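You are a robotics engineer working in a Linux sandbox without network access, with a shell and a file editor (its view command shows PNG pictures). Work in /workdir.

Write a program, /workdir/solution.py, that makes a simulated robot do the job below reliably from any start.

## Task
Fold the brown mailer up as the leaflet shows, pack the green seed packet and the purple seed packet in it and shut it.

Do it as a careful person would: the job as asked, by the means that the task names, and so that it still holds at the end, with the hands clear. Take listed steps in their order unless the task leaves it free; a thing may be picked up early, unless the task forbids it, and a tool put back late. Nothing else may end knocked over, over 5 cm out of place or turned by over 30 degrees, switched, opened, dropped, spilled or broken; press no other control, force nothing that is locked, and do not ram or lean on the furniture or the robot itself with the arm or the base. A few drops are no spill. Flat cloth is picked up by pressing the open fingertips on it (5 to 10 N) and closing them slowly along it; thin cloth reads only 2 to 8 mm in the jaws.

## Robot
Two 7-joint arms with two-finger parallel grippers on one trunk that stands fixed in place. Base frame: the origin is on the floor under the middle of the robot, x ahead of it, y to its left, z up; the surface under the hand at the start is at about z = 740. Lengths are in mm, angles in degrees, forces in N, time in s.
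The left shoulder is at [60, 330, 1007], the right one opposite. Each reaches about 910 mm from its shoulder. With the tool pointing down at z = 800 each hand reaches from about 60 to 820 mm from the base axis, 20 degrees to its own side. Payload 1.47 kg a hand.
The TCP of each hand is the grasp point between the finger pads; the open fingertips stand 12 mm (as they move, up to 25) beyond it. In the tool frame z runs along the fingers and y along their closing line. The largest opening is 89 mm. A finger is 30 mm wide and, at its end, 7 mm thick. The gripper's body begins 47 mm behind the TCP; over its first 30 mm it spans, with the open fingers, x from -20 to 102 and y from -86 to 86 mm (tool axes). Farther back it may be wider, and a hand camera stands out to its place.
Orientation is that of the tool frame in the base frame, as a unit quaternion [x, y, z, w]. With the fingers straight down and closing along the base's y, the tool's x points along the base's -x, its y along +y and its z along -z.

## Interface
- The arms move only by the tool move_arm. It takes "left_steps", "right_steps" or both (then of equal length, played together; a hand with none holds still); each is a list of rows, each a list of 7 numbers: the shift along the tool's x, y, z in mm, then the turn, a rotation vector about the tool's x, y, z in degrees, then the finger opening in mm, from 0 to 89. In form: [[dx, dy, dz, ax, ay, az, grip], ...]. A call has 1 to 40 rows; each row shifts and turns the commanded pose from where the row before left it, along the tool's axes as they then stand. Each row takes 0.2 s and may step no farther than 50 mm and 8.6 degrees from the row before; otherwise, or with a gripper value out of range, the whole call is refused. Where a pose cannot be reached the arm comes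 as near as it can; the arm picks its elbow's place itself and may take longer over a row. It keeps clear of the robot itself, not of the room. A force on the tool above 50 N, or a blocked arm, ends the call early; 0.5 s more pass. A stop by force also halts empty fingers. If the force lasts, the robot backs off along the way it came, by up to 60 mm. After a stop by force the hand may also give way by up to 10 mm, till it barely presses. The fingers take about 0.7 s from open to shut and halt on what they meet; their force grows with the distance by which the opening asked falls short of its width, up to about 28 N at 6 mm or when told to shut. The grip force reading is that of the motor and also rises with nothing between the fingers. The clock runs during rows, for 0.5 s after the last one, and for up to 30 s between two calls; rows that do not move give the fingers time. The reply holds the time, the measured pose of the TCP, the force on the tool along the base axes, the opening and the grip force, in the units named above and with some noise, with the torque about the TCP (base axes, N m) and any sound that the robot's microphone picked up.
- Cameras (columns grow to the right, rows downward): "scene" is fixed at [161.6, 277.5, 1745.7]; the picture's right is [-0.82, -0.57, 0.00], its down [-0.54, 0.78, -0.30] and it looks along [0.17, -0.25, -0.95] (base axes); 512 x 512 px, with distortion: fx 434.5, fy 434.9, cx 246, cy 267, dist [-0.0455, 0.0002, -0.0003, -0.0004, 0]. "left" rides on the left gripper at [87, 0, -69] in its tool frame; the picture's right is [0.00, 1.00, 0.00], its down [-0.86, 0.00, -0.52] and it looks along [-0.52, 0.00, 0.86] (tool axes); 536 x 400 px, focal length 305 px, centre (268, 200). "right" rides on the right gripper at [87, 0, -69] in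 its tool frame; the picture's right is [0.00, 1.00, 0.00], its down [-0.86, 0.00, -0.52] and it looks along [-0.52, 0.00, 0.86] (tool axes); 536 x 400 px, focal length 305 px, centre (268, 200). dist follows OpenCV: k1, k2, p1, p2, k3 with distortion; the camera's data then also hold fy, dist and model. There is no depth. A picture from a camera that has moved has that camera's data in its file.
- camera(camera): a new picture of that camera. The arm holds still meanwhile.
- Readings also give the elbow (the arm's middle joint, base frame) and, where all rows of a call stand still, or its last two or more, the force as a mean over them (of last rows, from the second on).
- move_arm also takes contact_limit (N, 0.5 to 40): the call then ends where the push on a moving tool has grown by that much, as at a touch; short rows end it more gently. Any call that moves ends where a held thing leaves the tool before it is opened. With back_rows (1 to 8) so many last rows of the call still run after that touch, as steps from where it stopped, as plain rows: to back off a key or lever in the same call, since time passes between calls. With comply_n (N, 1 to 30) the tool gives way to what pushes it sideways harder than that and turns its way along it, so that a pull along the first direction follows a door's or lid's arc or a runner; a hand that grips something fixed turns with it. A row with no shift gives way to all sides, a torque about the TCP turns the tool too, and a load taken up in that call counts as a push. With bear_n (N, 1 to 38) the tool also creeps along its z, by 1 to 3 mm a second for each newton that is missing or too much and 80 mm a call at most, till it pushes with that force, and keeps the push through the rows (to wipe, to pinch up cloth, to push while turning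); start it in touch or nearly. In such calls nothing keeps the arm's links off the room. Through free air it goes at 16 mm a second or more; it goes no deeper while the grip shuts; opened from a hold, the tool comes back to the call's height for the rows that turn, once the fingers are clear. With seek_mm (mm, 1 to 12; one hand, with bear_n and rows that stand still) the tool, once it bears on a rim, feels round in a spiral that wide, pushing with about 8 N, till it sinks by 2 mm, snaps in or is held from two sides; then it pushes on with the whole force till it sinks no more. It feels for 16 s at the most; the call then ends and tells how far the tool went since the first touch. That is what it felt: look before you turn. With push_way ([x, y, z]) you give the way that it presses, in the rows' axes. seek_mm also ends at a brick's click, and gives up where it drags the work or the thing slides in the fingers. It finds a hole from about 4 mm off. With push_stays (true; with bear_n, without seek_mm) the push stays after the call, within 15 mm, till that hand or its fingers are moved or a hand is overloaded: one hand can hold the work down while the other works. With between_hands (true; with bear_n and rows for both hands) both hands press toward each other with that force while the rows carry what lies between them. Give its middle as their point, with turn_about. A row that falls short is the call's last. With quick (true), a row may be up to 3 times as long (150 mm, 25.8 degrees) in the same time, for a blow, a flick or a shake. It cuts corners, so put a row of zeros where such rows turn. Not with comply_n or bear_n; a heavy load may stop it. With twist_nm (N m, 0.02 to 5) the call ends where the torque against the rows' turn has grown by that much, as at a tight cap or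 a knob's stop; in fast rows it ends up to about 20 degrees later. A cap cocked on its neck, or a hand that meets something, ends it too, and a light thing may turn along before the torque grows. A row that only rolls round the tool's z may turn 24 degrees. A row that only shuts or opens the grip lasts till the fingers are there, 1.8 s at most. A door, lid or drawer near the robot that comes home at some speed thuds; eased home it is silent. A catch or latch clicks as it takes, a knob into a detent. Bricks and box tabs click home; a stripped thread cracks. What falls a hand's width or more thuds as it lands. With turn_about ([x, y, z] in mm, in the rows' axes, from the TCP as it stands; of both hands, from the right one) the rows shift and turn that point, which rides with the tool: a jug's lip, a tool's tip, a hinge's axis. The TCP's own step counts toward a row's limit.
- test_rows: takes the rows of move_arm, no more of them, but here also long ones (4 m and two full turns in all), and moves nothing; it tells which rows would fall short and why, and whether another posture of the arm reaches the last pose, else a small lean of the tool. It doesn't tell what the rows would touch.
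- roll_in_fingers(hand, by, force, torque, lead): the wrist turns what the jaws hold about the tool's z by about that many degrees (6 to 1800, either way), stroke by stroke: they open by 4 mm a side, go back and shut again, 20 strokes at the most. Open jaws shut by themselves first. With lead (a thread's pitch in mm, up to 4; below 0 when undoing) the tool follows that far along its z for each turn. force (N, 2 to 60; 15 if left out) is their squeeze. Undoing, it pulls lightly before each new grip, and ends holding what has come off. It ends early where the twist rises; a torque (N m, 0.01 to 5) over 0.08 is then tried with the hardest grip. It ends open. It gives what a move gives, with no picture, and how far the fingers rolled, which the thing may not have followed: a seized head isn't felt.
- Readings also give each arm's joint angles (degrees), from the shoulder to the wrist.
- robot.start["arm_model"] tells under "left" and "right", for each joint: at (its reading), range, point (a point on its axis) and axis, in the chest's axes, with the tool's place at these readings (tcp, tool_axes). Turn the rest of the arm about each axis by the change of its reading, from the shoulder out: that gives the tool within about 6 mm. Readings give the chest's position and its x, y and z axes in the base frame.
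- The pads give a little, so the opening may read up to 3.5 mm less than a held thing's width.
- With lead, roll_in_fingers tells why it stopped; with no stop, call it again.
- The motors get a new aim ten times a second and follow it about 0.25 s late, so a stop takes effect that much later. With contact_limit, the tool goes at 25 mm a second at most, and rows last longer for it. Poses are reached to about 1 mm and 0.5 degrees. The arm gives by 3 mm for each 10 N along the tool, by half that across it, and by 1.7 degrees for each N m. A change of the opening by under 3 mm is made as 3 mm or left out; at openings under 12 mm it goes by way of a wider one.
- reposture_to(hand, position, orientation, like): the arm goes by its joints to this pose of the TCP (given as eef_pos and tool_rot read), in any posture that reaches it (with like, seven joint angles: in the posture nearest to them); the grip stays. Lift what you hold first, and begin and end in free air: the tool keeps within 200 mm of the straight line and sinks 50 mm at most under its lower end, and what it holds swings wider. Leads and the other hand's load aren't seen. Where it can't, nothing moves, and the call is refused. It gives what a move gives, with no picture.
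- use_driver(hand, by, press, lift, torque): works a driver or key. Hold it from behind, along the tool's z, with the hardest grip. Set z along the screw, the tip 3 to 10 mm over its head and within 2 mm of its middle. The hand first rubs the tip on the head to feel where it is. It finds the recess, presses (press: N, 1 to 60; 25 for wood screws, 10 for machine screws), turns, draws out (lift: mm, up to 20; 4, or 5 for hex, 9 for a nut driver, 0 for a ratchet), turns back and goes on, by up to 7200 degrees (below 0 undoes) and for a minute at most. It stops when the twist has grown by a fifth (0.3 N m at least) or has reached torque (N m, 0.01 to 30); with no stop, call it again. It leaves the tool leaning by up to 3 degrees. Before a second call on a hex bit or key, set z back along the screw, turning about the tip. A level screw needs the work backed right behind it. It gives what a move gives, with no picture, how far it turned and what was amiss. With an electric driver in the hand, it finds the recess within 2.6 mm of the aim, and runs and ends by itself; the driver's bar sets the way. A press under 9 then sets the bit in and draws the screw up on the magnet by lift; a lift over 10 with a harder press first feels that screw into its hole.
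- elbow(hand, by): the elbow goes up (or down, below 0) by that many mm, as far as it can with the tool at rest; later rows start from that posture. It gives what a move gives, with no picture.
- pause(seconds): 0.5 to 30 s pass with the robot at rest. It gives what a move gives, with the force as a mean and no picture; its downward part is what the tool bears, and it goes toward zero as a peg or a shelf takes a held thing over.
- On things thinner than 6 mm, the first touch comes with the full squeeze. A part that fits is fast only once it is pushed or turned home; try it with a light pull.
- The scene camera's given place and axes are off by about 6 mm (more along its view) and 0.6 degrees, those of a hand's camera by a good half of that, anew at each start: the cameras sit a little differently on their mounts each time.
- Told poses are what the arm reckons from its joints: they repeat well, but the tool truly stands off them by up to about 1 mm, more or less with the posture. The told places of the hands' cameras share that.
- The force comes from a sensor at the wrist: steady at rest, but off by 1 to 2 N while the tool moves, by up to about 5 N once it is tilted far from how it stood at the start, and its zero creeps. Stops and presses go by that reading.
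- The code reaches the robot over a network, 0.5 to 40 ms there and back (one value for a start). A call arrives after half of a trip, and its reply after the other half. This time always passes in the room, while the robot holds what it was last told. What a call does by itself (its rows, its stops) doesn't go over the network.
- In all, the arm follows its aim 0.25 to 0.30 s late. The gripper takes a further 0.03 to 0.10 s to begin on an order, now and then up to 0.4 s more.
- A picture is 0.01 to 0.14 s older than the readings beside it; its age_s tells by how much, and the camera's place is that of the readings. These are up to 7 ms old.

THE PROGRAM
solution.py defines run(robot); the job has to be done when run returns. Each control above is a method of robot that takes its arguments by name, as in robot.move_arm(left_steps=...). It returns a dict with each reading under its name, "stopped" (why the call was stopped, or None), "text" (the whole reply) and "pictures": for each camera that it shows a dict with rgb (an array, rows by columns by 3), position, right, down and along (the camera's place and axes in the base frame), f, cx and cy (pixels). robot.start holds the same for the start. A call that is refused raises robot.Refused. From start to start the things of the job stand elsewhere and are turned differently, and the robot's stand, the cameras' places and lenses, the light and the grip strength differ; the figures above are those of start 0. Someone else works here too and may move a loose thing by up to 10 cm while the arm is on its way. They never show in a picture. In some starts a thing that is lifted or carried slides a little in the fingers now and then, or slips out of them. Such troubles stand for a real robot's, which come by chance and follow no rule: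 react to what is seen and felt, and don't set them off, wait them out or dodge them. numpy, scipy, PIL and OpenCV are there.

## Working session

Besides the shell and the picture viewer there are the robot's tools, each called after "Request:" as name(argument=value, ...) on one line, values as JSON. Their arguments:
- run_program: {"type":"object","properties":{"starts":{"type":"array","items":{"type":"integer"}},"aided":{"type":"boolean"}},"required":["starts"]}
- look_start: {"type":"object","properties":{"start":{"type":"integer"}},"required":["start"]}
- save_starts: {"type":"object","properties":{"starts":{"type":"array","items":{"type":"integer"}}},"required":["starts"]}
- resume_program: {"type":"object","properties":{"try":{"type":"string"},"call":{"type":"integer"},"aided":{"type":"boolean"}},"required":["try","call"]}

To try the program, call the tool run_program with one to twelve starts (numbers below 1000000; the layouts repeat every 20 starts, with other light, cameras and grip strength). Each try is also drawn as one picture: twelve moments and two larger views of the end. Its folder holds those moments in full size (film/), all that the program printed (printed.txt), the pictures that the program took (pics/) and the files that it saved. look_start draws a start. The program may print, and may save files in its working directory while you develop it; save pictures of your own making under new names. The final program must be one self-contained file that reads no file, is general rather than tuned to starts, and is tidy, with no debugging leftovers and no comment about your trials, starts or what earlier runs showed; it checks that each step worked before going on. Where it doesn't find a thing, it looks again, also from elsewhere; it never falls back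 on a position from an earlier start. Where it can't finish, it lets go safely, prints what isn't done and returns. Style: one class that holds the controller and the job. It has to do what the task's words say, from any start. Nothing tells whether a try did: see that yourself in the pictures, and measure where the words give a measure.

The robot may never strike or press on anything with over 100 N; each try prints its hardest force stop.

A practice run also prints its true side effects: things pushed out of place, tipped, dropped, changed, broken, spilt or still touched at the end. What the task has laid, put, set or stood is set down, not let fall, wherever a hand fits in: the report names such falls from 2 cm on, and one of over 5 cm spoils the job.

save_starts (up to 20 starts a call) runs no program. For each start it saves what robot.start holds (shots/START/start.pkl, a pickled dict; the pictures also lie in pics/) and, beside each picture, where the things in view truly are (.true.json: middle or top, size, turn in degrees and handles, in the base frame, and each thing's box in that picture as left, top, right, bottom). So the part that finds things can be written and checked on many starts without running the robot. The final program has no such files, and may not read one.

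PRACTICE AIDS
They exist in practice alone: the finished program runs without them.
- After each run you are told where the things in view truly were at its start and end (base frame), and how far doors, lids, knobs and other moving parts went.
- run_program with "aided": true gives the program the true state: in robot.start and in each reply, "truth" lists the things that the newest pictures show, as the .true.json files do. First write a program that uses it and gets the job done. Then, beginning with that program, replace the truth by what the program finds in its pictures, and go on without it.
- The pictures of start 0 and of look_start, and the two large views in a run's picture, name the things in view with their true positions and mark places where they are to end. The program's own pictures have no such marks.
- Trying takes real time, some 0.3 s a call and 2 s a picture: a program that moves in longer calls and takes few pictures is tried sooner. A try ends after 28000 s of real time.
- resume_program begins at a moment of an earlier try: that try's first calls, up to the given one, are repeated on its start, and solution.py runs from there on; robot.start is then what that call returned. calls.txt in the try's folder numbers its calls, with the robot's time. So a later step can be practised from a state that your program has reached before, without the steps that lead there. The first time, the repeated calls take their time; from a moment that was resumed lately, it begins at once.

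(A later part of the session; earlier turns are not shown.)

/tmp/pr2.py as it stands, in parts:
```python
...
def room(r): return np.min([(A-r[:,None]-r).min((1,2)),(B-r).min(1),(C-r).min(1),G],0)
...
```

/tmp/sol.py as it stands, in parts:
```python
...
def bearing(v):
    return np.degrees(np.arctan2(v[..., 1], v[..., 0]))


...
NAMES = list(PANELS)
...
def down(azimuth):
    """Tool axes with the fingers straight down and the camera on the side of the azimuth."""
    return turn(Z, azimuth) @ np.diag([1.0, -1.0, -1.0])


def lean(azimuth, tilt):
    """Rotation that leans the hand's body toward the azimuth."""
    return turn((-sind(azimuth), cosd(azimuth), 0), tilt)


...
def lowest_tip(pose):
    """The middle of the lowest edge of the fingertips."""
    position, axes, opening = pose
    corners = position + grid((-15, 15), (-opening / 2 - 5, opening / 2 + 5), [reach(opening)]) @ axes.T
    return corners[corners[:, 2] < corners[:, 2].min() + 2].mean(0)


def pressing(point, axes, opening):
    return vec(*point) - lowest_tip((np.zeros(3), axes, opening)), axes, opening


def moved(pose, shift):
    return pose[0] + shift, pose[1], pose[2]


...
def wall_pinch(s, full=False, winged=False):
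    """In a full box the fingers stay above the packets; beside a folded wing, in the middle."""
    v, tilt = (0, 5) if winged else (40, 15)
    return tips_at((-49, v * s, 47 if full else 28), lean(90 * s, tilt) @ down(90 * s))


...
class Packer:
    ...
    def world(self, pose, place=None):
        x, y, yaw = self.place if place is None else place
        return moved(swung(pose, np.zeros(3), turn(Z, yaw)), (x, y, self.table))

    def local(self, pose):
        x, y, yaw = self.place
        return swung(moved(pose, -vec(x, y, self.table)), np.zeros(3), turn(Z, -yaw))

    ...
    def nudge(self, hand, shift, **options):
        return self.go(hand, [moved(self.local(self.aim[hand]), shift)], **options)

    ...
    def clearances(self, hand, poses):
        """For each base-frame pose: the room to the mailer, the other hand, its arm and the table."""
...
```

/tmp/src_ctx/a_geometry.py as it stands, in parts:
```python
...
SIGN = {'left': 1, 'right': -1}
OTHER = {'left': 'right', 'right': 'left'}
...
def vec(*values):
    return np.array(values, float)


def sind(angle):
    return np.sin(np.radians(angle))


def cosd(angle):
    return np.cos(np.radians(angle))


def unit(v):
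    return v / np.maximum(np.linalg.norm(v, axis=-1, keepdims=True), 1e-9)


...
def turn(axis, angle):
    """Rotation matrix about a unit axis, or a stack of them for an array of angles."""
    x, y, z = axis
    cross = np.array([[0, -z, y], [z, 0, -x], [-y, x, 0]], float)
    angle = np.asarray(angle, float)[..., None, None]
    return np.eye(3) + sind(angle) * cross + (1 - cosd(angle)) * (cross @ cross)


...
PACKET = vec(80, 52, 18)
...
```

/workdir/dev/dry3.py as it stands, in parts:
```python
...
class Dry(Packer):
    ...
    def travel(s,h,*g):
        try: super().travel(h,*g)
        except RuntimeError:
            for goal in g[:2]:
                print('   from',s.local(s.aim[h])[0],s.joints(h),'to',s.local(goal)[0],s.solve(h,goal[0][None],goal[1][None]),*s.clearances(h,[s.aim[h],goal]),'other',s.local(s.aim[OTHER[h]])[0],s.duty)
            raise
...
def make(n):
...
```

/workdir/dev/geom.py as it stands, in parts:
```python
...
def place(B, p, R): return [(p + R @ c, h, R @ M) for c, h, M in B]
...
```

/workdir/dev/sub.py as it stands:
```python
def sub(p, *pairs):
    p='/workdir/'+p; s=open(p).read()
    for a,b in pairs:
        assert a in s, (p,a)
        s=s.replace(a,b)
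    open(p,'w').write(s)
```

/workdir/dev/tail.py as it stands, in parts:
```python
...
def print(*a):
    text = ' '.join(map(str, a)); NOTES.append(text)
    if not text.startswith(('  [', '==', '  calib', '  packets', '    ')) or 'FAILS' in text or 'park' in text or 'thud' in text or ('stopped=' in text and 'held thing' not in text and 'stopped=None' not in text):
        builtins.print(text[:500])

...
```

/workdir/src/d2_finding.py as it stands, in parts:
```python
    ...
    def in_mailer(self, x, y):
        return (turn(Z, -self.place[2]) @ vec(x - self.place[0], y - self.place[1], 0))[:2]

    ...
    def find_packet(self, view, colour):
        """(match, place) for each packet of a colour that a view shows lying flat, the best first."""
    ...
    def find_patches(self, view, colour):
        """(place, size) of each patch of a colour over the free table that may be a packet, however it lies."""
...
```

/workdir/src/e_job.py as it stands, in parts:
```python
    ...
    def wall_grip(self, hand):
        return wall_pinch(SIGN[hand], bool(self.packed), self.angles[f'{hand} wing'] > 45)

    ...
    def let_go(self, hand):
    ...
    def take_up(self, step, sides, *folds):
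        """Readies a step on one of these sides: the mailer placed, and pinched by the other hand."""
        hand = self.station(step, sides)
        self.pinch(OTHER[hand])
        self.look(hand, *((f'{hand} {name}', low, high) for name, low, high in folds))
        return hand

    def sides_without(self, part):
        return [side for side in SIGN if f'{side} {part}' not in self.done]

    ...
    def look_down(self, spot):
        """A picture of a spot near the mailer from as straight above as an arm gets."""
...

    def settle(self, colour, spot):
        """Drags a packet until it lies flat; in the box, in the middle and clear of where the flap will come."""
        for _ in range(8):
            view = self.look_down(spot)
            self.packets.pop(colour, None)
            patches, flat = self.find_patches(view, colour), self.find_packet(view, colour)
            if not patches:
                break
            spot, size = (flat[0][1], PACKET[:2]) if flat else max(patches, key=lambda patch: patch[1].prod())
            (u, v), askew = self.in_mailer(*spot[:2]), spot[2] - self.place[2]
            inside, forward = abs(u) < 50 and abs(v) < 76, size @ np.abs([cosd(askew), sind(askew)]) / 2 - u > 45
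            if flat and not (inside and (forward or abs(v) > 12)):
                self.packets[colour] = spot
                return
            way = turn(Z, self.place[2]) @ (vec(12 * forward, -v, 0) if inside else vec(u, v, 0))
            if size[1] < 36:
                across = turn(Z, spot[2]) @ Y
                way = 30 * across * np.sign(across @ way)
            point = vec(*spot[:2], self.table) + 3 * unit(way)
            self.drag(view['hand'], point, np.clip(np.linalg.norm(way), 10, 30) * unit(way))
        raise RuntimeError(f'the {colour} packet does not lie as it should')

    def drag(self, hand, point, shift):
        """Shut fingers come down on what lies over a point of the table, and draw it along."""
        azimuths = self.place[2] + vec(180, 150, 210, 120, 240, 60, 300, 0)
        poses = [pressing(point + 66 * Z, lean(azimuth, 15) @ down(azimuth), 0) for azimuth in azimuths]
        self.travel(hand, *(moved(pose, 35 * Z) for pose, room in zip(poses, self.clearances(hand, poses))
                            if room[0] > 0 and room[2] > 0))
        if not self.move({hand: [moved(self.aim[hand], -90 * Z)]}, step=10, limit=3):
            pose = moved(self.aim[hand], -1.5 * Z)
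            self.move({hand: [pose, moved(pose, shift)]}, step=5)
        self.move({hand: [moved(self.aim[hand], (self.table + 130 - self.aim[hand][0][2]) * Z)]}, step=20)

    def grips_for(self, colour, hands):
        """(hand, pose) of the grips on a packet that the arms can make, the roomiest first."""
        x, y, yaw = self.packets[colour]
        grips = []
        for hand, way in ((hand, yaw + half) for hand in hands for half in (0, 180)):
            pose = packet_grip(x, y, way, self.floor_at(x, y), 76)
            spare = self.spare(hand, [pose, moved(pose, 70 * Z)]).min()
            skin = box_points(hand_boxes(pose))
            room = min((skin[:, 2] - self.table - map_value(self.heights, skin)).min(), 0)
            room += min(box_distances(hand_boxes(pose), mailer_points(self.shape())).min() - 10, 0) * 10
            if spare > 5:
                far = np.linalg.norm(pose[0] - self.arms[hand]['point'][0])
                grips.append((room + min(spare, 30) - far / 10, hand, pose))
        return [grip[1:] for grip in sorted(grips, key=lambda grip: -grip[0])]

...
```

```bash
cd /workdir && python - <<'EOF'
exec(open('/workdir/dev/sub.py').read())
s=open('src/e_job.py').read()
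a=s.index('    def settle(self, colour, spot):'); b=s.index('    def grips_for(')
new='''    def settle(self, colour, spot):
        """Drags a packet until it lies flat; in the box, in the middle and clear of where the flap will come."""
        for tries in range(6):
            view = self.look_down(spot)
            self.packets.pop(colour, None)
            patches, flat = self.find_patches(view, colour), self.find_packet(view, colour)
            if not patches:
                break
            spot, size = (flat[0][1], PACKET[:2]) if flat else max(patches, key=lambda patch: patch[1].prod())
            (u, v), askew = self.in_mailer(*spot[:2]), spot[2] - self.place[2]
            inside, forward = abs(u) < 50 and abs(v) < 76, size @ np.abs([cosd(askew), sind(askew)]) / 2 - u > 45
            if flat and not (inside and (forward or abs(v) > 12) and tries < 4):
                self.packets[colour] = spot
                return
            hand, way = view['hand'], vec(12 * forward, -v, 0) if inside else vec(u, v, 0)
            if flat:
                hand = self.take_up('wing', ['left' if v > 0 else 'right'])
            elif size[1] < 36:
                across = turn(Z, askew) @ Y
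                way = 30 * across * np.sign(across @ way)
            self.drag(hand, vec(u, v, 0) + 3 * unit(way), np.clip(np.linalg.norm(way), 10, 30) * unit(way))
            self.let_go(OTHER[hand])
        raise RuntimeError(f'the {colour} packet does not lie as it should')

    def drag(self, hand, point, shift):
        """Shut fingers come down on what lies over a point of the mailer frame, and draw it along."""
        poses = [self.world(pressing(point + 66 * Z, lean(azimuth, 15) @ down(azimuth), 0))
                 for azimuth in SIGN[hand] * vec(180, 150, 120, 210, 240, 60, 300, 0)]
        self.travel(hand, *(moved(pose, 35 * Z) for pose, room in zip(poses, self.clearances(hand, poses))
                            if (room[:3] > (0, 20, 0)).all()))
        if not self.nudge(hand, -90 * Z, step=10, limit=3):
            self.nudge(hand, -1.5 * Z)
            self.nudge(hand, shift, step=5)
        self.nudge(hand, (self.table + 130 - self.aim[hand][0][2]) * Z, step=20)

'''
open('src/e_job.py','w').write(s[:a]+new+s[b:])
sub('src/e_job.py',("return wall_pinch(SIGN[hand], bool(self.packed), self.angles[f'{hand} wing'] > 45)",
 "return wall_pinch(SIGN[hand], not self.sides_without('side'), self.angles[f'{hand} wing'] > 45)"))
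EOF
cat src/a_geometry.py | sed -n 1,290p
```

```text
"""Folds a roll-end mailer from its flat blank, packs two seed packets in it and shuts it.

Lengths are in mm, angles in degrees, forces in N. A hand pose is a tuple (TCP, tool axes,
finger opening). The mailer frame has its origin on the table under the middle of the base
panel, with u toward the lid, v to the left and z up; a place is its (x, y, yaw) on the table.
"""
import re
from contextlib import suppress

import cv2
import numpy as np
from scipy.optimize import minimize
from scipy.spatial.transform import Rotation

SIGN = {'left': 1, 'right': -1}
OTHER = {'left': 'right', 'right': 'left'}
COLOURS = ('green', 'purple')
X, Y, Z = np.eye(3)


# ------------------------------------------------------------------------------- geometry

def vec(*values):
    return np.array(values, float)


def sind(angle):
    return np.sin(np.radians(angle))


def cosd(angle):
    return np.cos(np.radians(angle))


def unit(v):
    return v / np.maximum(np.linalg.norm(v, axis=-1, keepdims=True), 1e-9)


def dot(a, b):
    return (a * b).sum(-1)


def wrap(angle):
    return (angle + 180) % 360 - 180


def bearing(v):
    return np.degrees(np.arctan2(v[..., 1], v[..., 0]))


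def turn(axis, angle):
    """Rotation matrix about a unit axis, or a stack of them for an array of angles."""
    x, y, z = axis
    cross = np.array([[0, -z, y], [z, 0, -x], [-y, x, 0]], float)
    angle = np.asarray(angle, float)[..., None, None]
    return np.eye(3) + sind(angle) * cross + (1 - cosd(angle)) * (cross @ cross)


def turn_between(a, b):
    """Rotation vector, in the axes a, that leads from the axes a to the axes b."""
    return Rotation.from_matrix(a.T @ b).as_rotvec(degrees=True)


def between(start, goal, count):
    """Poses in equal steps from start (left out) to goal, all with the goal's opening."""
    twist = turn_between(start[1], goal[1])
    return [(start[0] + k * (goal[0] - start[0]),
             start[1] @ Rotation.from_rotvec(k * twist, degrees=True).as_matrix(), goal[2])
            for k in np.arange(1, count + 1) / count]


def steps_between(start, goal, step, sweep):
    """How many steps of at most that many mm and degrees lead from one pose to another."""
    return int(max(np.linalg.norm(goal[0] - start[0]) / step,
                   np.linalg.norm(turn_between(start[1], goal[1])) / sweep) - 1e-6) + 1


def rows_through(poses):
    """The rows of move_arm that lead from the first pose through the others."""
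    return [[*map(float, a[1].T @ (b[0] - a[0])), *map(float, turn_between(a[1], b[1])), float(b[2])]
            for a, b in zip(poses, poses[1:])]


def grid(*axes):
    return np.stack(np.meshgrid(*axes, indexing='ij'), -1).reshape(-1, len(axes)).astype(float)


def spread(points, places):
    """Mailer-frame points as they lie at each of the places, z counted from the table."""
    places = np.atleast_2d(places)
    return points @ turn(Z, -places[:, 2]) + (places * (1, 1, 0))[:, None]


def apart(places, place):
    """How far places lie from another, a degree counting as much as 2.5 mm."""
    return np.linalg.norm((places - place) * (1, 1, 2.5), axis=-1)


def sample(image, pixels, outside=0):
    """Interpolated values of an image at an array of (column, row) points."""
    flat = pixels.reshape(-1, 2).astype(np.float32)
    padded = np.pad(flat, ((0, 1000 - len(flat) % 1000), (0, 0))).reshape(-1, 1000, 2)
    values = cv2.remap(image, padded, None, cv2.INTER_LINEAR, borderValue=outside)
    return values.reshape(-1)[:len(flat)].reshape(pixels.shape[:-1])


# ----------------------------------------------------------------------------- the mailer

def cut_pattern():
    """Panels of the blank: name -> (parent, point on the hinge, hinge axis, flat outline)."""
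    def mirrored(half):
        return half + [(u, -v) for u, v in half[::-1]]

    panels = {
        'base': (None, (0, 0), X, mirrored([(-49, 78.5), (49, 78.5)])),
        'front wall': ('base', (-49, 0), Y,
                       mirrored([(-49, 75), (-109, 75), (-109, 10.5), (-101.5, 7.5), (-99, 2)])),
        'back wall': ('base', (49, 0), -Y, mirrored([(49, 75), (110, 75)])),
        'lid': ('back wall', (110, 0), -Y, mirrored([(110, 67), (204.5, 67)])),
        'flap': ('lid', (204.5, 0), -Y,
                 mirrored([(204.5, 62), (239, 62), (248, 59), (254.5, 51.5), (257.5, 42)])),
    }
    ear = [(52, 75), (52, 115), (55, 119), (91.5, 119), (106.5, 93), (107, 75)]
    wing = [(113, 67), (113.5, 77), (119.5, 90), (133, 104.5), (151, 118), (178.5, 118), (197, 67)]
    for side, s in SIGN.items():
        for name, parent, hinge, outline in (
                ('front ear', 'front wall', 75, [(-u, v) for u, v in ear]),
                ('back ear', 'back wall', 75, ear),
                ('wall', 'base', 78.5, [(-50, 78.5), (50, 78.5), (50, 139.5), (-50, 139.5)]),
                ('rim', side + ' wall', 139.5, [(-46, 139.5), (46, 139.5), (46, 146), (-46, 146)]),
                ('inner wall', side + ' rim', 146, [(-46, 146), (46, 146), (43, 204), (-43, 204)]),
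                ('wing', 'lid', 67, wing)):
            panels[f'{side} {name}'] = (parent, (0, s * hinge), s * X, [(u, s * v) for u, v in outline])
    return panels


CARD = 3.0
PANELS = cut_pattern()
NAMES = list(PANELS)
PANEL_CORNERS = [np.array([(u, v, z) for u, v in outline for z in (0, CARD)]) for *_, outline in PANELS.values()]
PLAN_CORNER = vec(-115, -210)
PACKET = vec(80, 52, 18)
LATCHED = 74  # a side whose tab is not in its slot springs back far below this angle
TUCKED = 68  # and a lid whose flap is not inside the box, below this


def draw_plan():
    """The flat blank as a 1 mm map of panel numbers, -1 beside the card."""
    plan = np.full((420, 380), -1, np.int32)
    for number, (*_, outline) in enumerate(PANELS.values()):
        cv2.fillPoly(plan, [np.round(outline - PLAN_CORNER).astype(np.int32)], number)
    return plan


PLAN = draw_plan()


def panel_at(flat):
    column, row = np.moveaxis(np.round(flat[..., :2] - PLAN_CORNER), -1, 0)
    return PLAN[np.clip(row, 0, 419).astype(int), np.clip(column, 0, 379).astype(int)]


def outline_samples():
    """Points along all panels' edges: panel number, flat point, outward normal, flutes showing."""
    found = []
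    for number, (*_, outline) in enumerate(PANELS.values()):
        corners = np.c_[outline, np.full(len(outline), CARD / 2)]
        way_round = np.sign(cv2.contourArea(np.float32(outline), True))
        for a, b in zip(corners, np.roll(corners, -1, 0)):
            count = max(1, round(np.linalg.norm(b - a) / 5))
            normal = way_round * np.cross(unit(b - a), Z)
            found += [(number, a + (b - a) * (k + 0.5) / count, normal) for k in range(count)]
    numbers, points, normals = map(np.array, zip(*found))
    return numbers, points, normals, (panel_at(points + 1.6 * normals) < 0) & (np.abs(normals[:, 0]) > 0.7)


def face_samples(spacing):
    """Points all over the panels: panel number, flat point."""
    points = grid(np.arange(-105, 260, spacing), np.arange(-200, 205, spacing), [CARD / 2])
    numbers = panel_at(points)
    return numbers[numbers >= 0], points[numbers >= 0]


EDGE_PANEL, EDGE_POINT, EDGE_NORMAL, EDGE_FLUTED = outline_samples()
FACE_PANEL, FACE_POINT = face_samples(16)


def folded(angles):
    """Rotations and shifts that take each panel from the flat blank to the given fold angles."""
    rotations, shifts = [np.eye(3)], [np.zeros(3)]
    for name in NAMES[1:]:
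        parent, hinge, axis, _ = PANELS[name]
        rotation, shift = rotations[NAMES.index(parent)], shifts[NAMES.index(parent)]
        bend, hinge = turn(axis, angles.get(name, 0)), vec(*hinge, CARD / 2)
        rotations.append(rotation @ bend)
        shifts.append(rotation @ (hinge - bend @ hinge) + shift)
    return np.array(rotations), np.array(shifts)


def carried(shape, numbers, flat_points):
    rotations, shifts = shape
    return np.einsum('nij,nj->ni', rotations[numbers], flat_points) + shifts[numbers]


def mailer_points(shape):
    return np.vstack([carried(shape, EDGE_PANEL[::2], EDGE_POINT[::2]), carried(shape, FACE_PANEL, FACE_POINT)])


def hanging_on(name):
    """Numbers of a panel and of all that are hinged to it further out."""
    return [NAMES.index(name)] + [n for child in NAMES if PANELS[child][0] == name for n in hanging_on(child)]


def card_depth(shape, eye, rays):
    """How far each ray runs from the eye till it meets card; infinite where it meets none."""
    rotations, shifts = shape
    origin = np.einsum('kji,kj->ki', rotations, eye - shifts)[:, None]
    rays = rays @ rotations
    depth = (CARD / 2 - origin[..., 2]) / (rays[..., 2] + 1e-9)
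    hit = panel_at(origin + depth[..., None] * rays) == np.arange(len(NAMES))[:, None]
    return np.where(hit & (depth > 0), depth, np.inf).min(0)


# ------------------------------------------------------------------------------- the hand

CAMERA_AT = vec(87, 0, -69)
CAMERA_AXES = np.array([Y, (-cosd(31), 0, -sind(31)), (-sind(31), 0, cosd(31))])
LINK_RADII = vec(58, 45, 45, 48, 50, 50, 42, 60, 65, 68, 68)  # of the balls that stand for an arm
UNREACHABLE = -1000  # the room that an arm has at a pose which it cannot take
CORNERS = grid((-1, 1), (-1, 1), (-1, 1))
SKIN = np.array([p for p in grid((-1, 0, 1), *[(-1, -0.5, 0, 0.5, 1)] * 2) if abs(p).max() == 1])


def reach(opening):
    """How far the fingertips stand beyond the TCP."""
    return np.sqrt(55 ** 2 - (opening / 2 - 9) ** 2) - 30


def hand_boxes(pose):
    """The hand at a pose as boxes (middles, half sizes, axes); the last is the camera."""
    def bar(start, end, half_x, half_y):
        along = vec(0, *end) - vec(0, *start)
        axes = np.column_stack([X, np.cross(unit(along), X), unit(along)])
        return vec(0, *start) + along / 2, (half_x, half_y, np.linalg.norm(along) / 2), axes

    position, axes, opening = pose
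    tip, half, square = reach(opening), opening / 2, np.eye(3)
    knuckle_y = np.interp(opening, (0, 45, 89), (46, 65, 79))
    knuckle_z = np.interp(opening, (0, 45, 89), (-38, -50, -68))
    boxes = []
    for s in (-1, 1):
        boxes += [((0, s * (half + 3), tip - 20), (15.5, 3, 20), square),
                  ((0, s * (half + 6), tip - 26), (15.5, 6, 18), square),
                  bar((s * (half + 9), tip - 44), (s * (half + 28), tip - 63), 15, 7),
                  bar((s * (half + 9), tip - 44), (s * 20, -76), 14, 6),
                  bar((s * (half + 24), tip - 61), (s * (knuckle_y + 3), knuckle_z), 7, 6),
                  bar((s * knuckle_y, knuckle_z + 4), (s * 40, -88), 7, 6)]
    boxes += [((4, 0, -70), (25, 50, 23), square), ((1, 0, -122), (35, 48, 30), square),
              ((-46, 0, -101), (13, 17, 22), square), ((0, 0, -215), (38, 38, 65), square),
              ((55, 0, -110), (6, 6, 29), turn(Y, 59)), ((88, 0, -84), (15, 15, 15), turn(Y, -31))]
    middles, sizes, turns = (np.array(part, float) for part in zip(*boxes))
    return position + middles @ axes.T, sizes, axes @ turns


def box_points(boxes, pattern=SKIN):
    middles, sizes, axes = boxes
    return (middles[:, None] + (pattern * sizes[:, None]) @ axes.transpose(0, 2, 1)).reshape(-1, 3)


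def box_distances(boxes, points):
    """Distance of each point from the nearest box; below zero inside one."""
    middles, sizes, axes = boxes
    beyond = np.abs((points.reshape(-1, 3) - middles[:, None]) @ axes) - sizes[:, None]
    distances = np.linalg.norm(np.maximum(beyond, 0), axis=-1) + np.minimum(beyond.max(-1), 0)
    return distances.min(0).reshape(points.shape[:-1])


def arm_room(boxes, links, other_boxes, other_links):
    """Room between each arm's links and the other arm with its hand."""
    gaps = (np.linalg.norm(links[..., None, :] - other_links[..., None, :, :], axis=-1) - LINK_RADII).min(-1)
    return (np.min([gaps, box_distances(boxes, other_links), box_distances(other_boxes, links)], 0) - LINK_RADII).min(-1)


def box_depth(boxes, eye, rays, margin):
    """How far each ray runs from the eye till it meets one of the boxes, grown by a margin."""
    middles, sizes, axes = boxes
    origin, rays = (eye - middles[:, None]) @ axes, rays @ axes + 1e-9
    a, b = (-sizes[:, None] - margin - origin) / rays, (sizes[:, None] + margin - origin) / rays
    enter, leave = np.minimum(a, b).max(-1), np.maximum(a, b).min(-1)
    return np.where((enter < leave) & (enter > 0), enter, np.inf).min(0)
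```

```bash
cd /workdir && cat dev/dryall.sh; sed -n 1,80p dev/dry.py 2>/dev/null | head -120; ls dev
```

```text
export OMP_NUM_THREADS=1 OPENBLAS_NUM_THREADS=1; cd /workdir
A=""; B=""; i=0; for s in ${@:-0 1 2 3 4 5 6 7 8 9 10 11 12 13 14 15 16 17 18 19}; do if [ $((i%2)) = 0 ]; then A="$A $s"; else B="$B $s"; fi; i=$((i+1)); done
python dev/dry3.py $A > /tmp/a.txt 2>&1 & python dev/dry3.py $B > /tmp/b.txt 2>&1; wait; cat /tmp/a.txt /tmp/b.txt | sed 's/\. / /g; s/\.\]/]/g; s/  */ /g; s/<<module>//g' | tr -d "'" | cut -c1-330
"""dry.py EXP [func]: runs an experiment on a fake robot (kinematics only)"""
import sys, pickle, numpy as np
src=''.join(open(f'/workdir/dev/{n}.py').read() for n in ('lib1','geom','model',sys.argv[1]))
G={}; exec(src,G); Rot=G['Rot']; V=G['V']
class Fake:
    dry=True
    def __init__(s):
        st=pickle.load(open('/workdir/shots/7/start.pkl','rb')); s.start=st; s.t=0
        s.P={h:[V(*st[h+'_eef_pos']),Rot.from_quat(st[h+'_tool_rot']).as_matrix(),89.] for h in G['HANDS']}
        s.arm={h:G['Arm'](st['arm_model'][h],V(0,0,1007)) for h in G['HANDS']}; s.q={h:V(*st[h+'_joint angles']) for h in G['HANDS']}; s.n=0
    def track(s,h):
        q,e=s.arm[h].ik(*s.P[h][:2],s.q[h]); s.q[h]=q; m=np.minimum(q-s.arm[h].lim[:,0],s.arm[h].lim[:,1]-q)
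        if e>1 or m.min()<8: print('   IK',h,s.n,s.P[h][0],q,round(e,1))
    def rep(s):
        d={'stopped':None,'text':'','time_s':s.t}
        for h,(p,R,g) in s.P.items():
            d.update({h+'_eef_pos':p,h+'_tool_rot':Rot.from_matrix(R).as_quat(),h+'_width':g,h+'_wrist_force':[0,0,0],h+'_wrist_torque':[0,0,0],h+'_joint angles':[0]*7,h+'_finger_force':0})
        return d
    def move_arm(s,left_steps=None,right_steps=None,**k):
        for h,rows in (('left',left_steps),('right',right_steps)):
            for r in rows or []:
                p,R,g=s.P[h]; s.P[h]=[p+R@V(*r[:3]),R@Rot.from_rotvec(r[3:6],degrees=True).as_matrix(),r[6]]
            if rows: s.track(h)
        s.n+=1; s.t+=.5+.2*len(left_steps or right_steps); return s.rep()
    def reposture_to(s,hand,position,orientation,like=None):
        s.P[hand][:2]=V(*position),Rot.from_quat(orientation).as_matrix(); s.t+=3; s.q[hand]=V(*like); s.n+=1; return s.rep()
    def pause(s,seconds): s.t+=seconds; return s.rep()
    def camera(s,camera): return {'pictures':{camera:None}}
G['run'](Fake())
bik.py
dry.py
dry2.py
dry3.py
dryall.sh
e1.py
e10.py
e11.py
e12.py
e13.py
e2.py
e3.py
e4.py
e5.py
e6.py
e7.py
e8.py
e9.py
geom.py
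handb.py
inb.py
lib0.py
lib1.py
lockb.py
m.py
map1.py
mk.sh
mk2.py
mk3.py
mk4.py
mkx.py
model.py
mont.py
p1.py
pk.py
rect.py
revis.py
rt.py
scanb.py
showmap.py
side2d.py
sidelog.py
sub.py
tail.py
vis.py
vt1.py
why.py
x1.py
x2.py
x3.py
x4.py
x5.py
x6.py
x7.py
x8.py
```

```bash
cd /workdir && cat dev/dry3.py; cat dev/tail.py
```

```text
exec(open('/workdir/dev/dry2.py').read())
import inspect, traceback
SH={0:(0,0),1:(0,-200),2:(100,-100),3:(0,-200),4:(0,-100),5:(50,0),6:(0,-150),7:(0,0),8:(50,0),9:(0,-100),10:(50,-200),11:(50,-150),12:(100,-50),13:(0,-200),14:(50,-150),15:(50,-200),16:(100,-50),17:(100,-100),18:(100,-100),19:(100,0)}
exec('def true_box'+open('/workdir/dev/tail.py').read().split('def true_box')[1].split('class Proxy')[0])
def layout(s):
    things=[t for f in glob.glob(f'/workdir/shots/{s}/pics/*.true.json') for t in json.load(open(f))['things']]
    m=[t for t in things if t['name']=='brown mailer'][0]; P={tuple(t['centre'][:2]):t['yaw']+90 for t in things if t['name']=='seed packet'}
    d=SH[s]
    for t in things:
        if t['name']=='drive brush': d=(t['centre'][0]-436,t['centre'][1]+173)
    return vec(*m['centre'][:2],wrap(m['yaw']+90)),[vec(*k,v) for k,v in P.items()],d
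class F2(Fake):
    def width(s,h,g):
        if g==44: return 52
        if g==0: return 10 if s.c.duty[h] is None and 'fold_side' in s.where else 3
        return g
    def move_arm(s,left_steps=None,right_steps=None,**k):
        s.where=[f.function for f in inspect.stack(0)[1:9] if f.function not in('move','go','nudge','ease','travel','<module>')]
        r=None; t=s.t+.5+.2*len(left_steps or right_steps)
        n=len(left_steps or right_steps)
        for i in range(0,n,3):
            r=super().move_arm(left_steps and left_steps[i:i+3],right_steps and right_steps[i:i+3])
            B={h:hand_boxes(s.P[h]) for h in SIGN}; L={h:s.c.links(h,s.q[h][None])[0] for h in SIGN}
            gap=min(box_distances(B['left'],box_points(B['right'])).min(),box_distances(B['right'],box_points(B['left'])).min())
            arm=arm_room(B['left'],L['left'],B['right'],L['right'])
            pts=np.vstack([box_points(b,CORNERS) for b in B.values()]); H=map_value(s.c.heights,pts); ob=(pts[:,2]-740-H)[H>0].min(initial=99)
            pts=np.vstack([box_points(b) for b in B.values()]); near=[]
            for name,b in s.true.items():
                near.append((name,min(box_distances(b,pts).min(),*((box_distances(b,l)-LINK_RADII).min() for l in L.values()))))
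            for h in SIGN:
                if s.c.load[h]: near+=[('-carry',145-(s.P[h][0][2]-740)),('offtable',99*int(map_value(s.c.support,s.P[h][0])))]
            for key,v in (('gap',gap),('arm',arm),*near):
                if v<s.mins.get(key,(1e9,))[0]: s.mins[key]=(round(v),'<'.join(s.where[:3]))
        s.t=t; return r
class Dry(Packer):
    def glance(s,h,*f): return True
    def bear(s,*a,**k): pass
    def hold(s,*a): super().hold(*a); return -0.9
    def snap(s,h): return None
    def seat_tab(s,h): super().seat_tab(h); s.clicked=True
    def note_packets(s,v):
        for c in COLOURS: s.packets.setdefault(c,s.place.copy())
    def find_packet(s,v,c,b=0): return [(1,s.packets[c])]
    def settle(s,c,spot): s.look_down(spot); s.packets[c]=s.place.copy()
    def seat_in_hand(s,h): return np.zeros(2)
    def lift_edge(s,*a): super().lift_edge(*a); return True
    def travel(s,h,*g):
        try: super().travel(h,*g)
        except RuntimeError:
            for goal in g[:2]:
                print('   from',s.local(s.aim[h])[0],s.joints(h),'to',s.local(goal)[0],s.solve(h,goal[0][None],goal[1][None]),*s.clearances(h,[s.aim[h],goal]),'other',s.local(s.aim[OTHER[h]])[0],s.duty)
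            raise
    def bring(s,p): s.notes.append(f'bring{p}{"".join(h[0] for h in s.carriers(p))}'); super().bring(p)
    def station(s,*a): t=time.time(); h=super().station(*a); s.notes.append(f'{a[0]}:{h[0]}'); return h
    def park(s,c,*a): p=s.packets[c]; super().park(c,*a); s.notes.append(f'PARK{p}->{s.packets[c]}')
def make(n):
    place,P,d=layout(n); c=Dry(F2(pickle.load(open(f'/workdir/shots/{n}/start.pkl','rb')))); c.robot.attach(c); c.robot.where=[]; c.robot.mins={}
    st=pickle.load(open(glob.glob('/workdir/runs/042_start0/state1.pkl')[0],'rb'))
    for h in SIGN: c.straighten(h,c.home(h)); c.robot.P[h]=list(c.aim[h])
    sh=lambda a: np.roll(a,(round(d[0]/5),round(d[1]/5)),(0,1))
    c.blocked,c.support=sh(st['blocked']),sh(st['support']); c.blocked[:30]=False; c.heights=c.height_map(0); c.place=place
    T=[('divider',395,511,789,[114,7,82],0,0),('holder',395,579,750,[168,120,20],-90,0),('slats',395,596,770,[112,109,44],0,0),('rest',420,-206,747,[116,150,13],-90,0),('brush',436,-173,769,[42,42,214],-90,90),('brush2',420,-241,769,[42,42,183],-90,90),('frame',457,-393,791,[192,140,102],-90,0),('post',315,726,801,[24,24,112],0,0),('leaflet',712,250,873,[420,193,265],-90,0)]
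    c.robot.true={t[0]:[np.array([p]) for p in true_box(dict(name=t[0],centre=[t[1]+d[0],t[2]+d[1],t[3]],size=t[4],yaw=t[5],tilt=t[6]))] for t in T}
    c.packets=dict(zip(COLOURS,P+[vec(600,-60+d[1],0),vec(300,-60+d[1],0)])); c.notes=[]; return c,d,len(P)
if __name__=='__main__':
  for n in map(int,sys.argv[1:]):
    c,d,k=make(n); t0=time.time(); print(f'--- {n} {c.place}',end='')
    try:
        for title,step in c.steps()[1:]: step(0)
    except Exception as e:
        print('  FAIL',title,str(e),' < '.join(f'{f.name}:{f.lineno}' for f in traceback.extract_tb(e.__traceback__)[:0:-1]))
    print('  ',' '.join(c.notes).replace('bring',''),end=''); print('  ',{k:v for k,v in c.robot.mins.items() if v[0]<{'gap':5,'arm':10}.get(k,15)},f't={c.robot.t:.0f} cpu={time.time()-t0:.0f}',flush=True)


# ======================================================================= development harness
import base64, builtins, pickle, time, traceback, zlib
NOTES = []


def print(*a):
    text = ' '.join(map(str, a)); NOTES.append(text)
    if not text.startswith(('  [', '==', '  calib', '  packets', '    ')) or 'FAILS' in text or 'park' in text or 'thud' in text or ('stopped=' in text and 'held thing' not in text and 'stopped=None' not in text):
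        builtins.print(text[:500])

np.set_printoptions(precision=1, suppress=True, linewidth=200)
TRUE_NAME = {'lid wing': 'wing', 'wall top': 'rim', 'outer wall': 'wall', 'tuck flap': 'flap', 'tuck': 'flap'}
SHORT = lambda n: ''.join(w[0] for w in n.split()).upper().replace('LW', 'LWi' if 'wing' in n else 'LW').replace('RW', 'RWi' if 'wing' in n else 'RW')


def digest(truth):
    things = truth['things'] if isinstance(truth, dict) else (truth or [])
    out = dict(angles={}, packets=[], place=None)
    for t in things:
        n = t['name']
        if n == 'brown mailer':
            out['place'] = vec(*t['centre'][:2], wrap(t['yaw'] + 90)); out['tilt'] = t['tilt']
        elif n == 'seed packet':
            out['packets'].append((*t['centre'], t['yaw'] + 90, t['tilt']))
        elif n.startswith('brown mailer') and 'now' in t:
            n = n[13:]
            for a, b in TRUE_NAME.items():
                n = n.replace(a, b)
            out['angles'][n] = t['now']
    return out


def true_box(t):
    half, axes = vec(*t['size']) / 2, turn(Z, t['yaw'])
    if 'leaflet' in t['name']:
        return vec(*t['centre']), vec(half[0], np.hypot(half[1], half[2]), 3), axes @ turn(X, np.degrees(np.arctan2(half[2], half[1])))
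    return vec(*t['centre']), half, axes @ turn(X, 90) if t['tilt'] > 60 else axes


class Proxy:
    def __init__(s, robot, n):
        s.r, s.n, s.start, s.Refused, s.truth, s.t, s.log, s.last = robot, n, robot.start, robot.Refused, None, 0, [], robot.start

    def __getattr__(s, name):
        def call(**k):
            if TESTROWS and name == 'move_arm' and max(map(len, (v for v in k.values() if isinstance(v, list)))) > 8:
                s.n += 1
                t = s.r.test_rows(**{a: b for a, b in k.items() if a.endswith('steps')})
                'every row' in t['text'] or builtins.print(s.n, t['text'][:300])
            s.n += 1
            try:
                r = getattr(s.r, name)(**k)
            except s.Refused as e:
                s.n -= 1; print(f'[{s.n}] REFUSED {name} {str(e)[:200]}', vec(*k.get('like', [])), vec(*s.last[k['hand'] + '_joint angles']) if 'like' in k else ''); raise
            s.last = r if 'left_eef_pos' in r else getattr(s, 'last')
            s.t = r.get('time_s', s.t)
            if name == 'test_rows':
                if 'every row' not in r['text']:
                    print(f"  [{s.n}] test_rows {r['text'][:130]}")
            elif name == 'camera':
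                s.truth = r.get('truth')
            else:
                import inspect
                where = '<'.join(f.function for f in inspect.stack(0)[1:8] if f.function not in ('call', 'move', 'go', 'nudge', 'perform', 'run', 'job'))
                s.log.append(f"{s.n} {s.t:.0f}s {where} " + ' | '.join(
                    f"{h[0]} {vec(*r[h + '_eef_pos'])} w{r[h + '_width']:.1f} F{vec(*r[h + '_wrist_force'])}" for h in SIGN) + f" {r.get('stopped') or ''} {'CLICK' * ('click' in r['text'])}")
                if r.get('stopped') and 'contact_limit' not in k or 'heard' in r['text'] or 'out of reach' in r['text']:
                    t = r['text']
                    print(f"  [{s.n}] {where}: stopped={r.get('stopped')}", t[t.find('heard'):][:40].split('\n')[0] if 'heard' in t else '', [l for l in t.split('\n') if 'out of reach' in l] or '', *([vec(*r[h + '_joint angles']) for h in SIGN] if 'out of reach' in t else []))
            return r
        return call


class Dev(Packer):
    KEYS = ('arms', 'aim', 'zero', 'duty', 'load', 'white', 'mount', 'table', 'blocked', 'support', 'heights', 'place', 'angles', 'packets', 'packed', 'done', 'seated', 'locked')

    def read_arm(self, hand):
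        return None if STATE else super().read_arm(hand)

    def snap(self, hand):
        view = super().snap(hand)
        view['n'] = self.robot.n
        self.seen.append(dict(n=self.robot.n, hand=hand, hands=view['hands'], truth=digest(self.robot.truth), poses={h: self.measured(h) for h in SIGN},
                              **pickle.loads(pickle.dumps({k: getattr(self, k) for k in ('place', 'angles', 'mount', 'white', 'table', 'packets', 'packed', 'load')}))))
        return view

    def call(self, control, **k):
        if control == 'move_arm' and self.things:
            import inspect
            where = '<'.join(f.function for f in inspect.stack(0)[1:10] if f.function not in ('call', 'move', 'go', 'nudge', 'ease', 'perform', 'run', 'job'))
            names = list(self.things); B = [np.array(p) for p in zip(*(true_box(t) for t in self.things.values()))]
            for hand in SIGN:
                poses = [self.aim[hand]]
                for r in k.get(hand + '_steps', []):
                    p = poses[-1]; poses.append((p[0] + p[1] @ r[:3], p[1] @ Rotation.from_rotvec(r[3:6], degrees=True).as_matrix(), r[6]))
                if len(poses) > 1:
                    links = self.links(hand, self.solve(hand, np.array([p[0] for p in poses]), np.array([p[1] for p in poses]))[0])
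                    pts = np.array([box_points(hand_boxes(p)) for p in poses])
                    for i, name in enumerate(names):
                        b = [part[i:i + 1] for part in B]
                        dh, dl = box_distances(b, pts), box_distances(b, links) - LINK_RADII
                        for d, what in ((dh.min(), f'hand box {np.unravel_index(dh.argmin(), dh.shape)[1] // len(SKIN)}'), (dl.min(), f'link {np.unravel_index(dl.argmin(), dl.shape)[1]}')):
                            if d < 8:
                                print(f'  [{self.robot.n + 1}] NEAR {name[0]} {d:.0f} {hand} {what} {where}')
        r = super().call(control, **k)
        for t in (r.get('truth') or {}).get('things', []) if isinstance(r.get('truth'), dict) else (r.get('truth') or []):
            if 'brown' not in t['name'] and 'packet' not in t['name'] and 'centre' in t and 'size' in t:
                key = next((q for q in self.things if q[0] == t['name'] and np.linalg.norm(vec(*self.things[q]['centre']) - t['centre']) < (16 if t['name'] in ('short slat', 'bearing keeper') else 70)), (t['name'], *t['centre']))
                if key in self.things and np.linalg.norm(vec(*self.things[key]['centre']) - t['centre']) > 1.5:
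                    print(f"[{self.robot.n}] MOVED {t['name']} {self.things[key]['centre']} -> {t['centre']}")
                self.things[key] = t
        return r

    def fit(self, *a, **k):
        self.q = super().fit(*a, **k)
        return self.q

    def compare(self, text):
        t = digest(self.robot.truth)
        text += f' q={self.q:.2f} at {self.place}'
        if t['place'] is not None:
            text += f" err {self.place - t['place']}" + (f" tilt {t['tilt']}" if t['tilt'] else '')
        text += ' ' + ' '.join(f"{SHORT(n)}={self.angles[n]:.0f}/{a:.0f}" for n, a in t['angles'].items() if abs(self.angles[n] - a) > (7 if n.endswith(('rim', 'inner wall')) else 3.5) or n in self.asked)
        if not t['angles']:
            text += ' '.join(f"{SHORT(n)}={self.angles[n]:.0f}" for n in self.asked)
        print(text)

    def glance(self, hand, *folds):
        ok = super().glance(hand, *folds)
        self.asked = [f[0] for f in folds]
        self.seen[-1]['folds'] = folds
        self.compare(f"  [{self.robot.n}] {hand[0]} {'sees' if ok else 'FAILS'}")
        return ok

    def move(self, paths, *a, **k):
        r = super().move(paths, *a, **k)
        import inspect
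        stack = [f.function for f in inspect.stack(0)[1:9]]
        if PEEK and set(stack) & set(PEEK) and not {'travel', 'withdraw', 'look', 'pinch', 'bring'} & set(stack):
            hand = next(iter(paths))
            self.robot.camera(camera=hand); t = digest(self.robot.truth); self.seen.append(dict(n=self.robot.n, hand=hand, truth=t, hands=[hand_boxes(self.measured(h)) for h in SIGN],
                **pickle.loads(pickle.dumps({k: getattr(self, k) for k in ('place', 'angles', 'mount', 'white', 'table', 'packets', 'packed', 'load')}))))
            now = {SHORT(n): round(a) for n, a in t['angles'].items()}
            if t['place'] is not None:
                now['at'] = (*np.round(t['place']).astype(int).tolist(), t['tilt'])
            new = {k: v for k, v in now.items() if self.peeked.get(k) != v}; self.peeked.update(now)
            p = self.local(self.measured(hand))
            print(f"    {self.robot.n} {hand[0]} tip{p[0] + p[1][:, 2] * reach(p[2])} w{p[2]:.1f} F{self.force(hand)}", *(f'{k}={v}' for k, v in sorted(new.items())))
        return r

    def hold(self, *a):
        r = super().hold(*a)
        print(f'  [{self.robot.n}] held at height {r:.1f}')
        return r

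    def survey(self):
        try:
            super().survey()
        finally:
            self.asked = []
            self.compare(f"  calibrated table {self.table:.1f} {self.mount['left']} {self.mount['right']}")

    def bring(self, place):
        print(f'  [{self.robot.n}] bring {self.place} -> {place} by {self.carriers(place)}')
        super().bring(place)

    def park(self, colour, *a):
        print(f'  [{self.robot.n}] park {colour} from {self.packets[colour]}')
        super().park(colour, *a)
        print(f'  [{self.robot.n}] parked at {self.packets[colour]}', digest(self.robot.truth)['packets'])

    def seat_in_hand(self, hand):
        r = super().seat_in_hand(hand)
        print(f'  [{self.robot.n}] in hand {vec(*r)}', digest(self.robot.truth)['packets'])
        return r

    def back_off(self):
        print('    ', ' < '.join(f'{f.name}:{f.lineno}' for f in traceback.extract_tb(__import__('sys').exc_info()[2])[:0:-1] if f.name != 'call'), f'[{self.robot.n}]')
        self.fails += 1
        if self.fails > MAX_FAILS:
            raise KeyboardInterrupt
        super().back_off()

    def job(self):
        self.seen, self.fails, self.asked, self.q, first = [], 0, [], 0, 0
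        self.peeked, self.things = {}, {}
        if STATE:
            state = pickle.loads(zlib.decompress(base64.b64decode(STATE)))
            first, self.robot.n = state.pop('step'), state.pop('n')
            self.__dict__.update(state)
        try:
            for i, (title, step) in list(enumerate(self.steps()))[first:LAST + 1]:
                print(f'== {i} {title} call {self.robot.n} t={self.robot.t:.0f} cpu={time.process_time():.0f}')
                if not self.perform(title, step):
                    print('GAVE UP'); break
                if self.robot.log[-1].split()[0] != str(self.robot.n):
                    self.reading = self.robot.pause(seconds=0.5)
                pickle.dump({**{k: getattr(self, k) for k in self.KEYS}, 'step': i + 1, 'n': self.robot.n}, open(f'state{i + 1}.pkl', 'wb'))
                if i == 0:
                    print('  packets', self.packets, 'white', self.white)
            else:
                if LAST >= len(self.steps()) - 1:
                    for hand in SIGN:
                        self.withdraw(hand)
                    print(f'ALL DONE t={self.robot.t:.0f} cpu={time.process_time():.0f}')
        except KeyboardInterrupt:
            print('too many failures')
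        except Exception:
            print(traceback.format_exc())
        open('notes.txt', 'w').write('\n'.join(NOTES) + '\n')
        pickle.dump(self.seen, open('seen.pkl', 'wb'))
        open('log.txt', 'w').write('\n'.join(self.robot.log) + '\n')


def run(robot):
    Dev(Proxy(robot, 0)).job()
```

```bash
cd /workdir && cat > /tmp/dr.py <<'EOF'
import sys; sys.argv=['x']
__name__='m'
exec(open('/workdir/dev/dry3.py').read())
for n in (1,5,10,17):
  for (u,v,z) in ((0,43,21),(-7,-13,39),(0,-40,39),(-7,2,21)):
    c,d,k=make(n); c.place=vec(*{1:(370,60,0),5:(425,211,20),10:(436,16,-10),17:(440,147,40)}[n])
    c.angles.update({k:90. for k in NAMES if k not in ('base','lid','flap','left wing','right wing')}); c.done|={'left side','right side'}; c.packets={}
    try:
        hand=c.take_up('wing',['left' if v>0 else 'right'])
        way=vec(12*(u<-5),-v,0)
        nud=c.nudge; seen=[]
        def nudge(h,s,**k):
            if k.get('limit'):
                nud(h,(740+z-lowest_tip(c.aim[h])[2])*Z); seen.append(next(c.clearances(h,[c.aim[h]]))); return False
            r=nud(h,s,**k); seen.append(next(c.clearances(h,[c.aim[h]]))); return r
        c.nudge=nudge
        c.drag(hand,vec(u,v,0)+3*unit(way),np.clip(np.linalg.norm(way),10,30)*unit(way))
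        print(n,u,v,hand,c.place,round(bearing(c.local(c.aim[hand])[1][:,0])),np.min(seen[-4:],0),c.robot.mins['gap'],c.robot.mins['arm'])
    except RuntimeError as e: print(n,u,v,'FAIL',e)
EOF
OMP_NUM_THREADS=1 python /tmp/dr.py 2>&1 | tail -40
```

```text
1 0 43 FAIL the left hand finds no free way
1 -7 -13 FAIL the right hand finds no free way
1 0 -40 FAIL the right hand finds no free way
1 -7 2 FAIL the left hand finds no free way
5 0 43 FAIL the left hand finds no free way
5 -7 -13 FAIL the right hand finds no free way
5 0 -40 FAIL the right hand finds no free way
5 -7 2 FAIL the left hand finds no free way
10 0 43 FAIL the left hand finds no free way
10 -7 -13 FAIL the right hand finds no free way
10 0 -40 FAIL the right hand finds no free way
10 -7 2 FAIL the left hand finds no free way
17 0 43 FAIL the left hand finds no free way
17 -7 -13 FAIL the right hand finds no free way
17 0 -40 FAIL the right hand finds no free way
17 -7 2 FAIL the left hand finds no free way
```

```bash
cd /workdir && cat > /tmp/dr2.py <<'EOF'
import sys; sys.argv=['x']
__name__='m'
exec(open('/workdir/dev/dry3.py').read())
for n in (1,5):
    c,d,k=make(n); c.place=vec(*{1:(370,60,0),5:(425,211,20),10:(436,16,-10),17:(440,147,40)}[n])
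    c.angles.update({k:90. for k in NAMES if k not in ('base','lid','flap','left wing','right wing')}); c.done|={'left side','right side'}; c.packets={}
    hand=c.take_up('wing',['left'])
    for az in (60,90,110,130,150):
      for tilt in (15,25):
        print(n,az,tilt,*[next(c.clearances(hand,[c.world(pressing(vec(u,v,z),lean(az,tilt)@down(az),0))]))[:3].round() for u,v,z in ((0,43,66),(0,43,21),(0,10,21),(-7,0,66),(5,0,21))])
EOF
OMP_NUM_THREADS=1 python /tmp/dr2.py 2>&1 | tail -40
```

```text
1 60 15 [-15.  22.  53.] [-15.  22.  55.] [-15.  -0.  29.] [-9. -6. 14.] [-18.  -2.  26.]
1 60 25 [-16.  44.  73.] [-20.  42.  82.] [-25.  16.  55.] [-20.   6.  33.] [-27.  14.  52.]
1 90 15 [-1. 20. 52.] [-2. 20. 52.] [-2.  7. 23.] [ 5. -2. 11.] [-6. -3. 18.]
1 90 25 [-2. 39. 70.] [-2. 37. 77.] [-2. 15. 47.] [ 5.  8. 29.] [-6. 19. 40.]
1 110 15 [-2. 24. 55.] [-0. 23. 47.] [-1. -5. 17.] [  5. -13.  15.] [ -6. -10.  10.]
1 110 25 [ 2. 37. 69.] [ 3. 37. 70.] [ 2. 13. 38.] [10. -0. 29.] [-1.  5. 30.]
1 130 15 [ 2. 12. 48.] [ 3. 12. 41.] [  3. -11.   9.] [  9. -19.   5.] [ -1. -13.   2.]
1 130 25 [    9.    23. -1000.] [    1.    29. -1000.] [    9.     1. -1000.] [   18.   -12. -1000.] [    8.    -7. -1000.]
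1 150 15 [ 5. 12. 44.] [ 5. 14. 32.] [  6. -15.   0.] [  9. -20.   5.] [  0. -21.  -8.]
1 150 25 [   20.    12. -1000.] [    2.    17. -1000.] [   17.   -11. -1000.] [   29.   -17. -1000.] [   17.   -17. -1000.]
5 60 15 [-15.  22.  53.] [-15.  22.  55.] [-15.  -0.  29.] [-9. -6. 14.] [-18.  -2.  26.]
5 60 25 [-16.  44.  73.] [-20.  42.  82.] [-25.  16.  55.] [-20.   6.  33.] [-27.  14.  52.]
5 90 15 [-1. 20. 52.] [-2. 20. 52.] [-2.  7. 23.] [ 5. -2. 11.] [-6. -3. 18.]
5 90 25 [-2. 39. 70.] [-2. 37. 77.] [-2. 15. 47.] [ 5.  8. 29.] [-6. 19. 40.]
5 110 15 [-2. 24. 55.] [-0. 23. 47.] [-1. -5. 17.] [  5. -13.  15.] [ -6. -10.  10.]
5 110 25 [ 2. 37. 69.] [ 3. 37. 70.] [ 2. 13. 38.] [10. -0. 29.] [-1.  5. 30.]
5 130 15 [ 2. 12. 48.] [ 3. 12. 41.] [  3. -11.   9.] [  9. -19.   5.] [ -1. -13.   2.]
5 130 25 [ 9. 23. 62.] [    1.    29. -1000.] [    9.     1. -1000.] [   18.   -12. -1000.] [    8.    -7. -1000.]
5 150 15 [    5.    12. -1000.] [ 5. 14. 32.] [  6. -15.   0.] [  9. -20.   5.] [  0. -21.  -8.]
5 150 25 [   20.    12. -1000.] [    2.    17. -1000.] [   17.   -11. -1000.] [   29.   -17. -1000.] [   17.   -17. -1000.]
```

```bash
cd /workdir && sed -i "s/hand=c.take_up('wing',\['left'\])/hand=c.station('lid',['left']); c.hold('right',rim_hold(-1),15); c.nudge('right',8*Z)/; s/for az in (60,90,110,130,150)/for az in (110,130,150,180)/; s/for tilt in (15,25)/for tilt in (15,20)/" /tmp/dr2.py && OMP_NUM_THREADS=1 python /tmp/dr2.py 2>&1 | tail -40
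```

```text
1 110 15 [ -2.  61. 103.] [-0. 67. 96.] [-1. 35. 63.] [ 5. 20. 61.] [-6. 26. 53.]
1 110 20 [  0.  71. 112.] [  0.  77. 110.] [ 1. 46. 77.] [ 7. 30. 70.] [-2. 36. 67.]
1 130 15 [  2.  64. 103.] [ 3. 69. 91.] [ 3. 37. 58.] [ 9. 22. 63.] [-1. 27. 48.]
1 130 20 [  5.  72. 113.] [  5.  77. 102.] [ 7. 45. 69.] [13. 31. 71.] [ 2. 36. 59.]
1 150 15 [    5.    60. -1000.] [    5.    61. -1000.] [ 6. 29. 50.] [ 9. 18. 56.] [ 0. 19. 40.]
1 150 20 [   12.    65. -1000.] [    6.    68. -1000.] [13. 35. 58.] [19. 24. 64.] [10. 25. 48.]
1 180 15 [ 4. 58. 81.] [ 6. 60. 68.] [ 6. 27. 36.] [11. 15. 42.] [ 2. 17. 25.]
1 180 20 [16. 58. 82.] [ 7. 60. 70.] [17. 27. 38.] [22. 15. 45.] [12. 17. 27.]
5 110 15 [ -2.  61. 103.] [-0. 67. 96.] [-1. 35. 63.] [ 5. 20. 61.] [-6. 26. 53.]
5 110 20 [  0.  71. 112.] [  0.  77. 110.] [ 1. 46. 77.] [ 7. 30. 70.] [-2. 36. 67.]
5 130 15 [  2.  64. 103.] [ 3. 69. 91.] [ 3. 37. 58.] [ 9. 22. 63.] [-1. 27. 48.]
5 130 20 [  5.  72. 113.] [  5.  77. 102.] [ 7. 45. 69.] [13. 31. 71.] [ 2. 36. 59.]
5 150 15 [    5.    60. -1000.] [    5.    61. -1000.] [ 6. 29. 50.] [ 9. 18. 56.] [ 0. 19. 40.]
5 150 20 [   12.    65. -1000.] [ 6. 68. 91.] [13. 35. 58.] [19. 24. 64.] [10. 25. 48.]
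5 180 15 [ 4. 58. 81.] [ 6. 60. 68.] [ 6. 27. 36.] [11. 15. 42.] [ 2. 17. 25.]
5 180 20 [16. 58. 82.] [ 7. 60. 70.] [17. 27. 38.] [22. 15. 45.] [12. 17. 27.]
```

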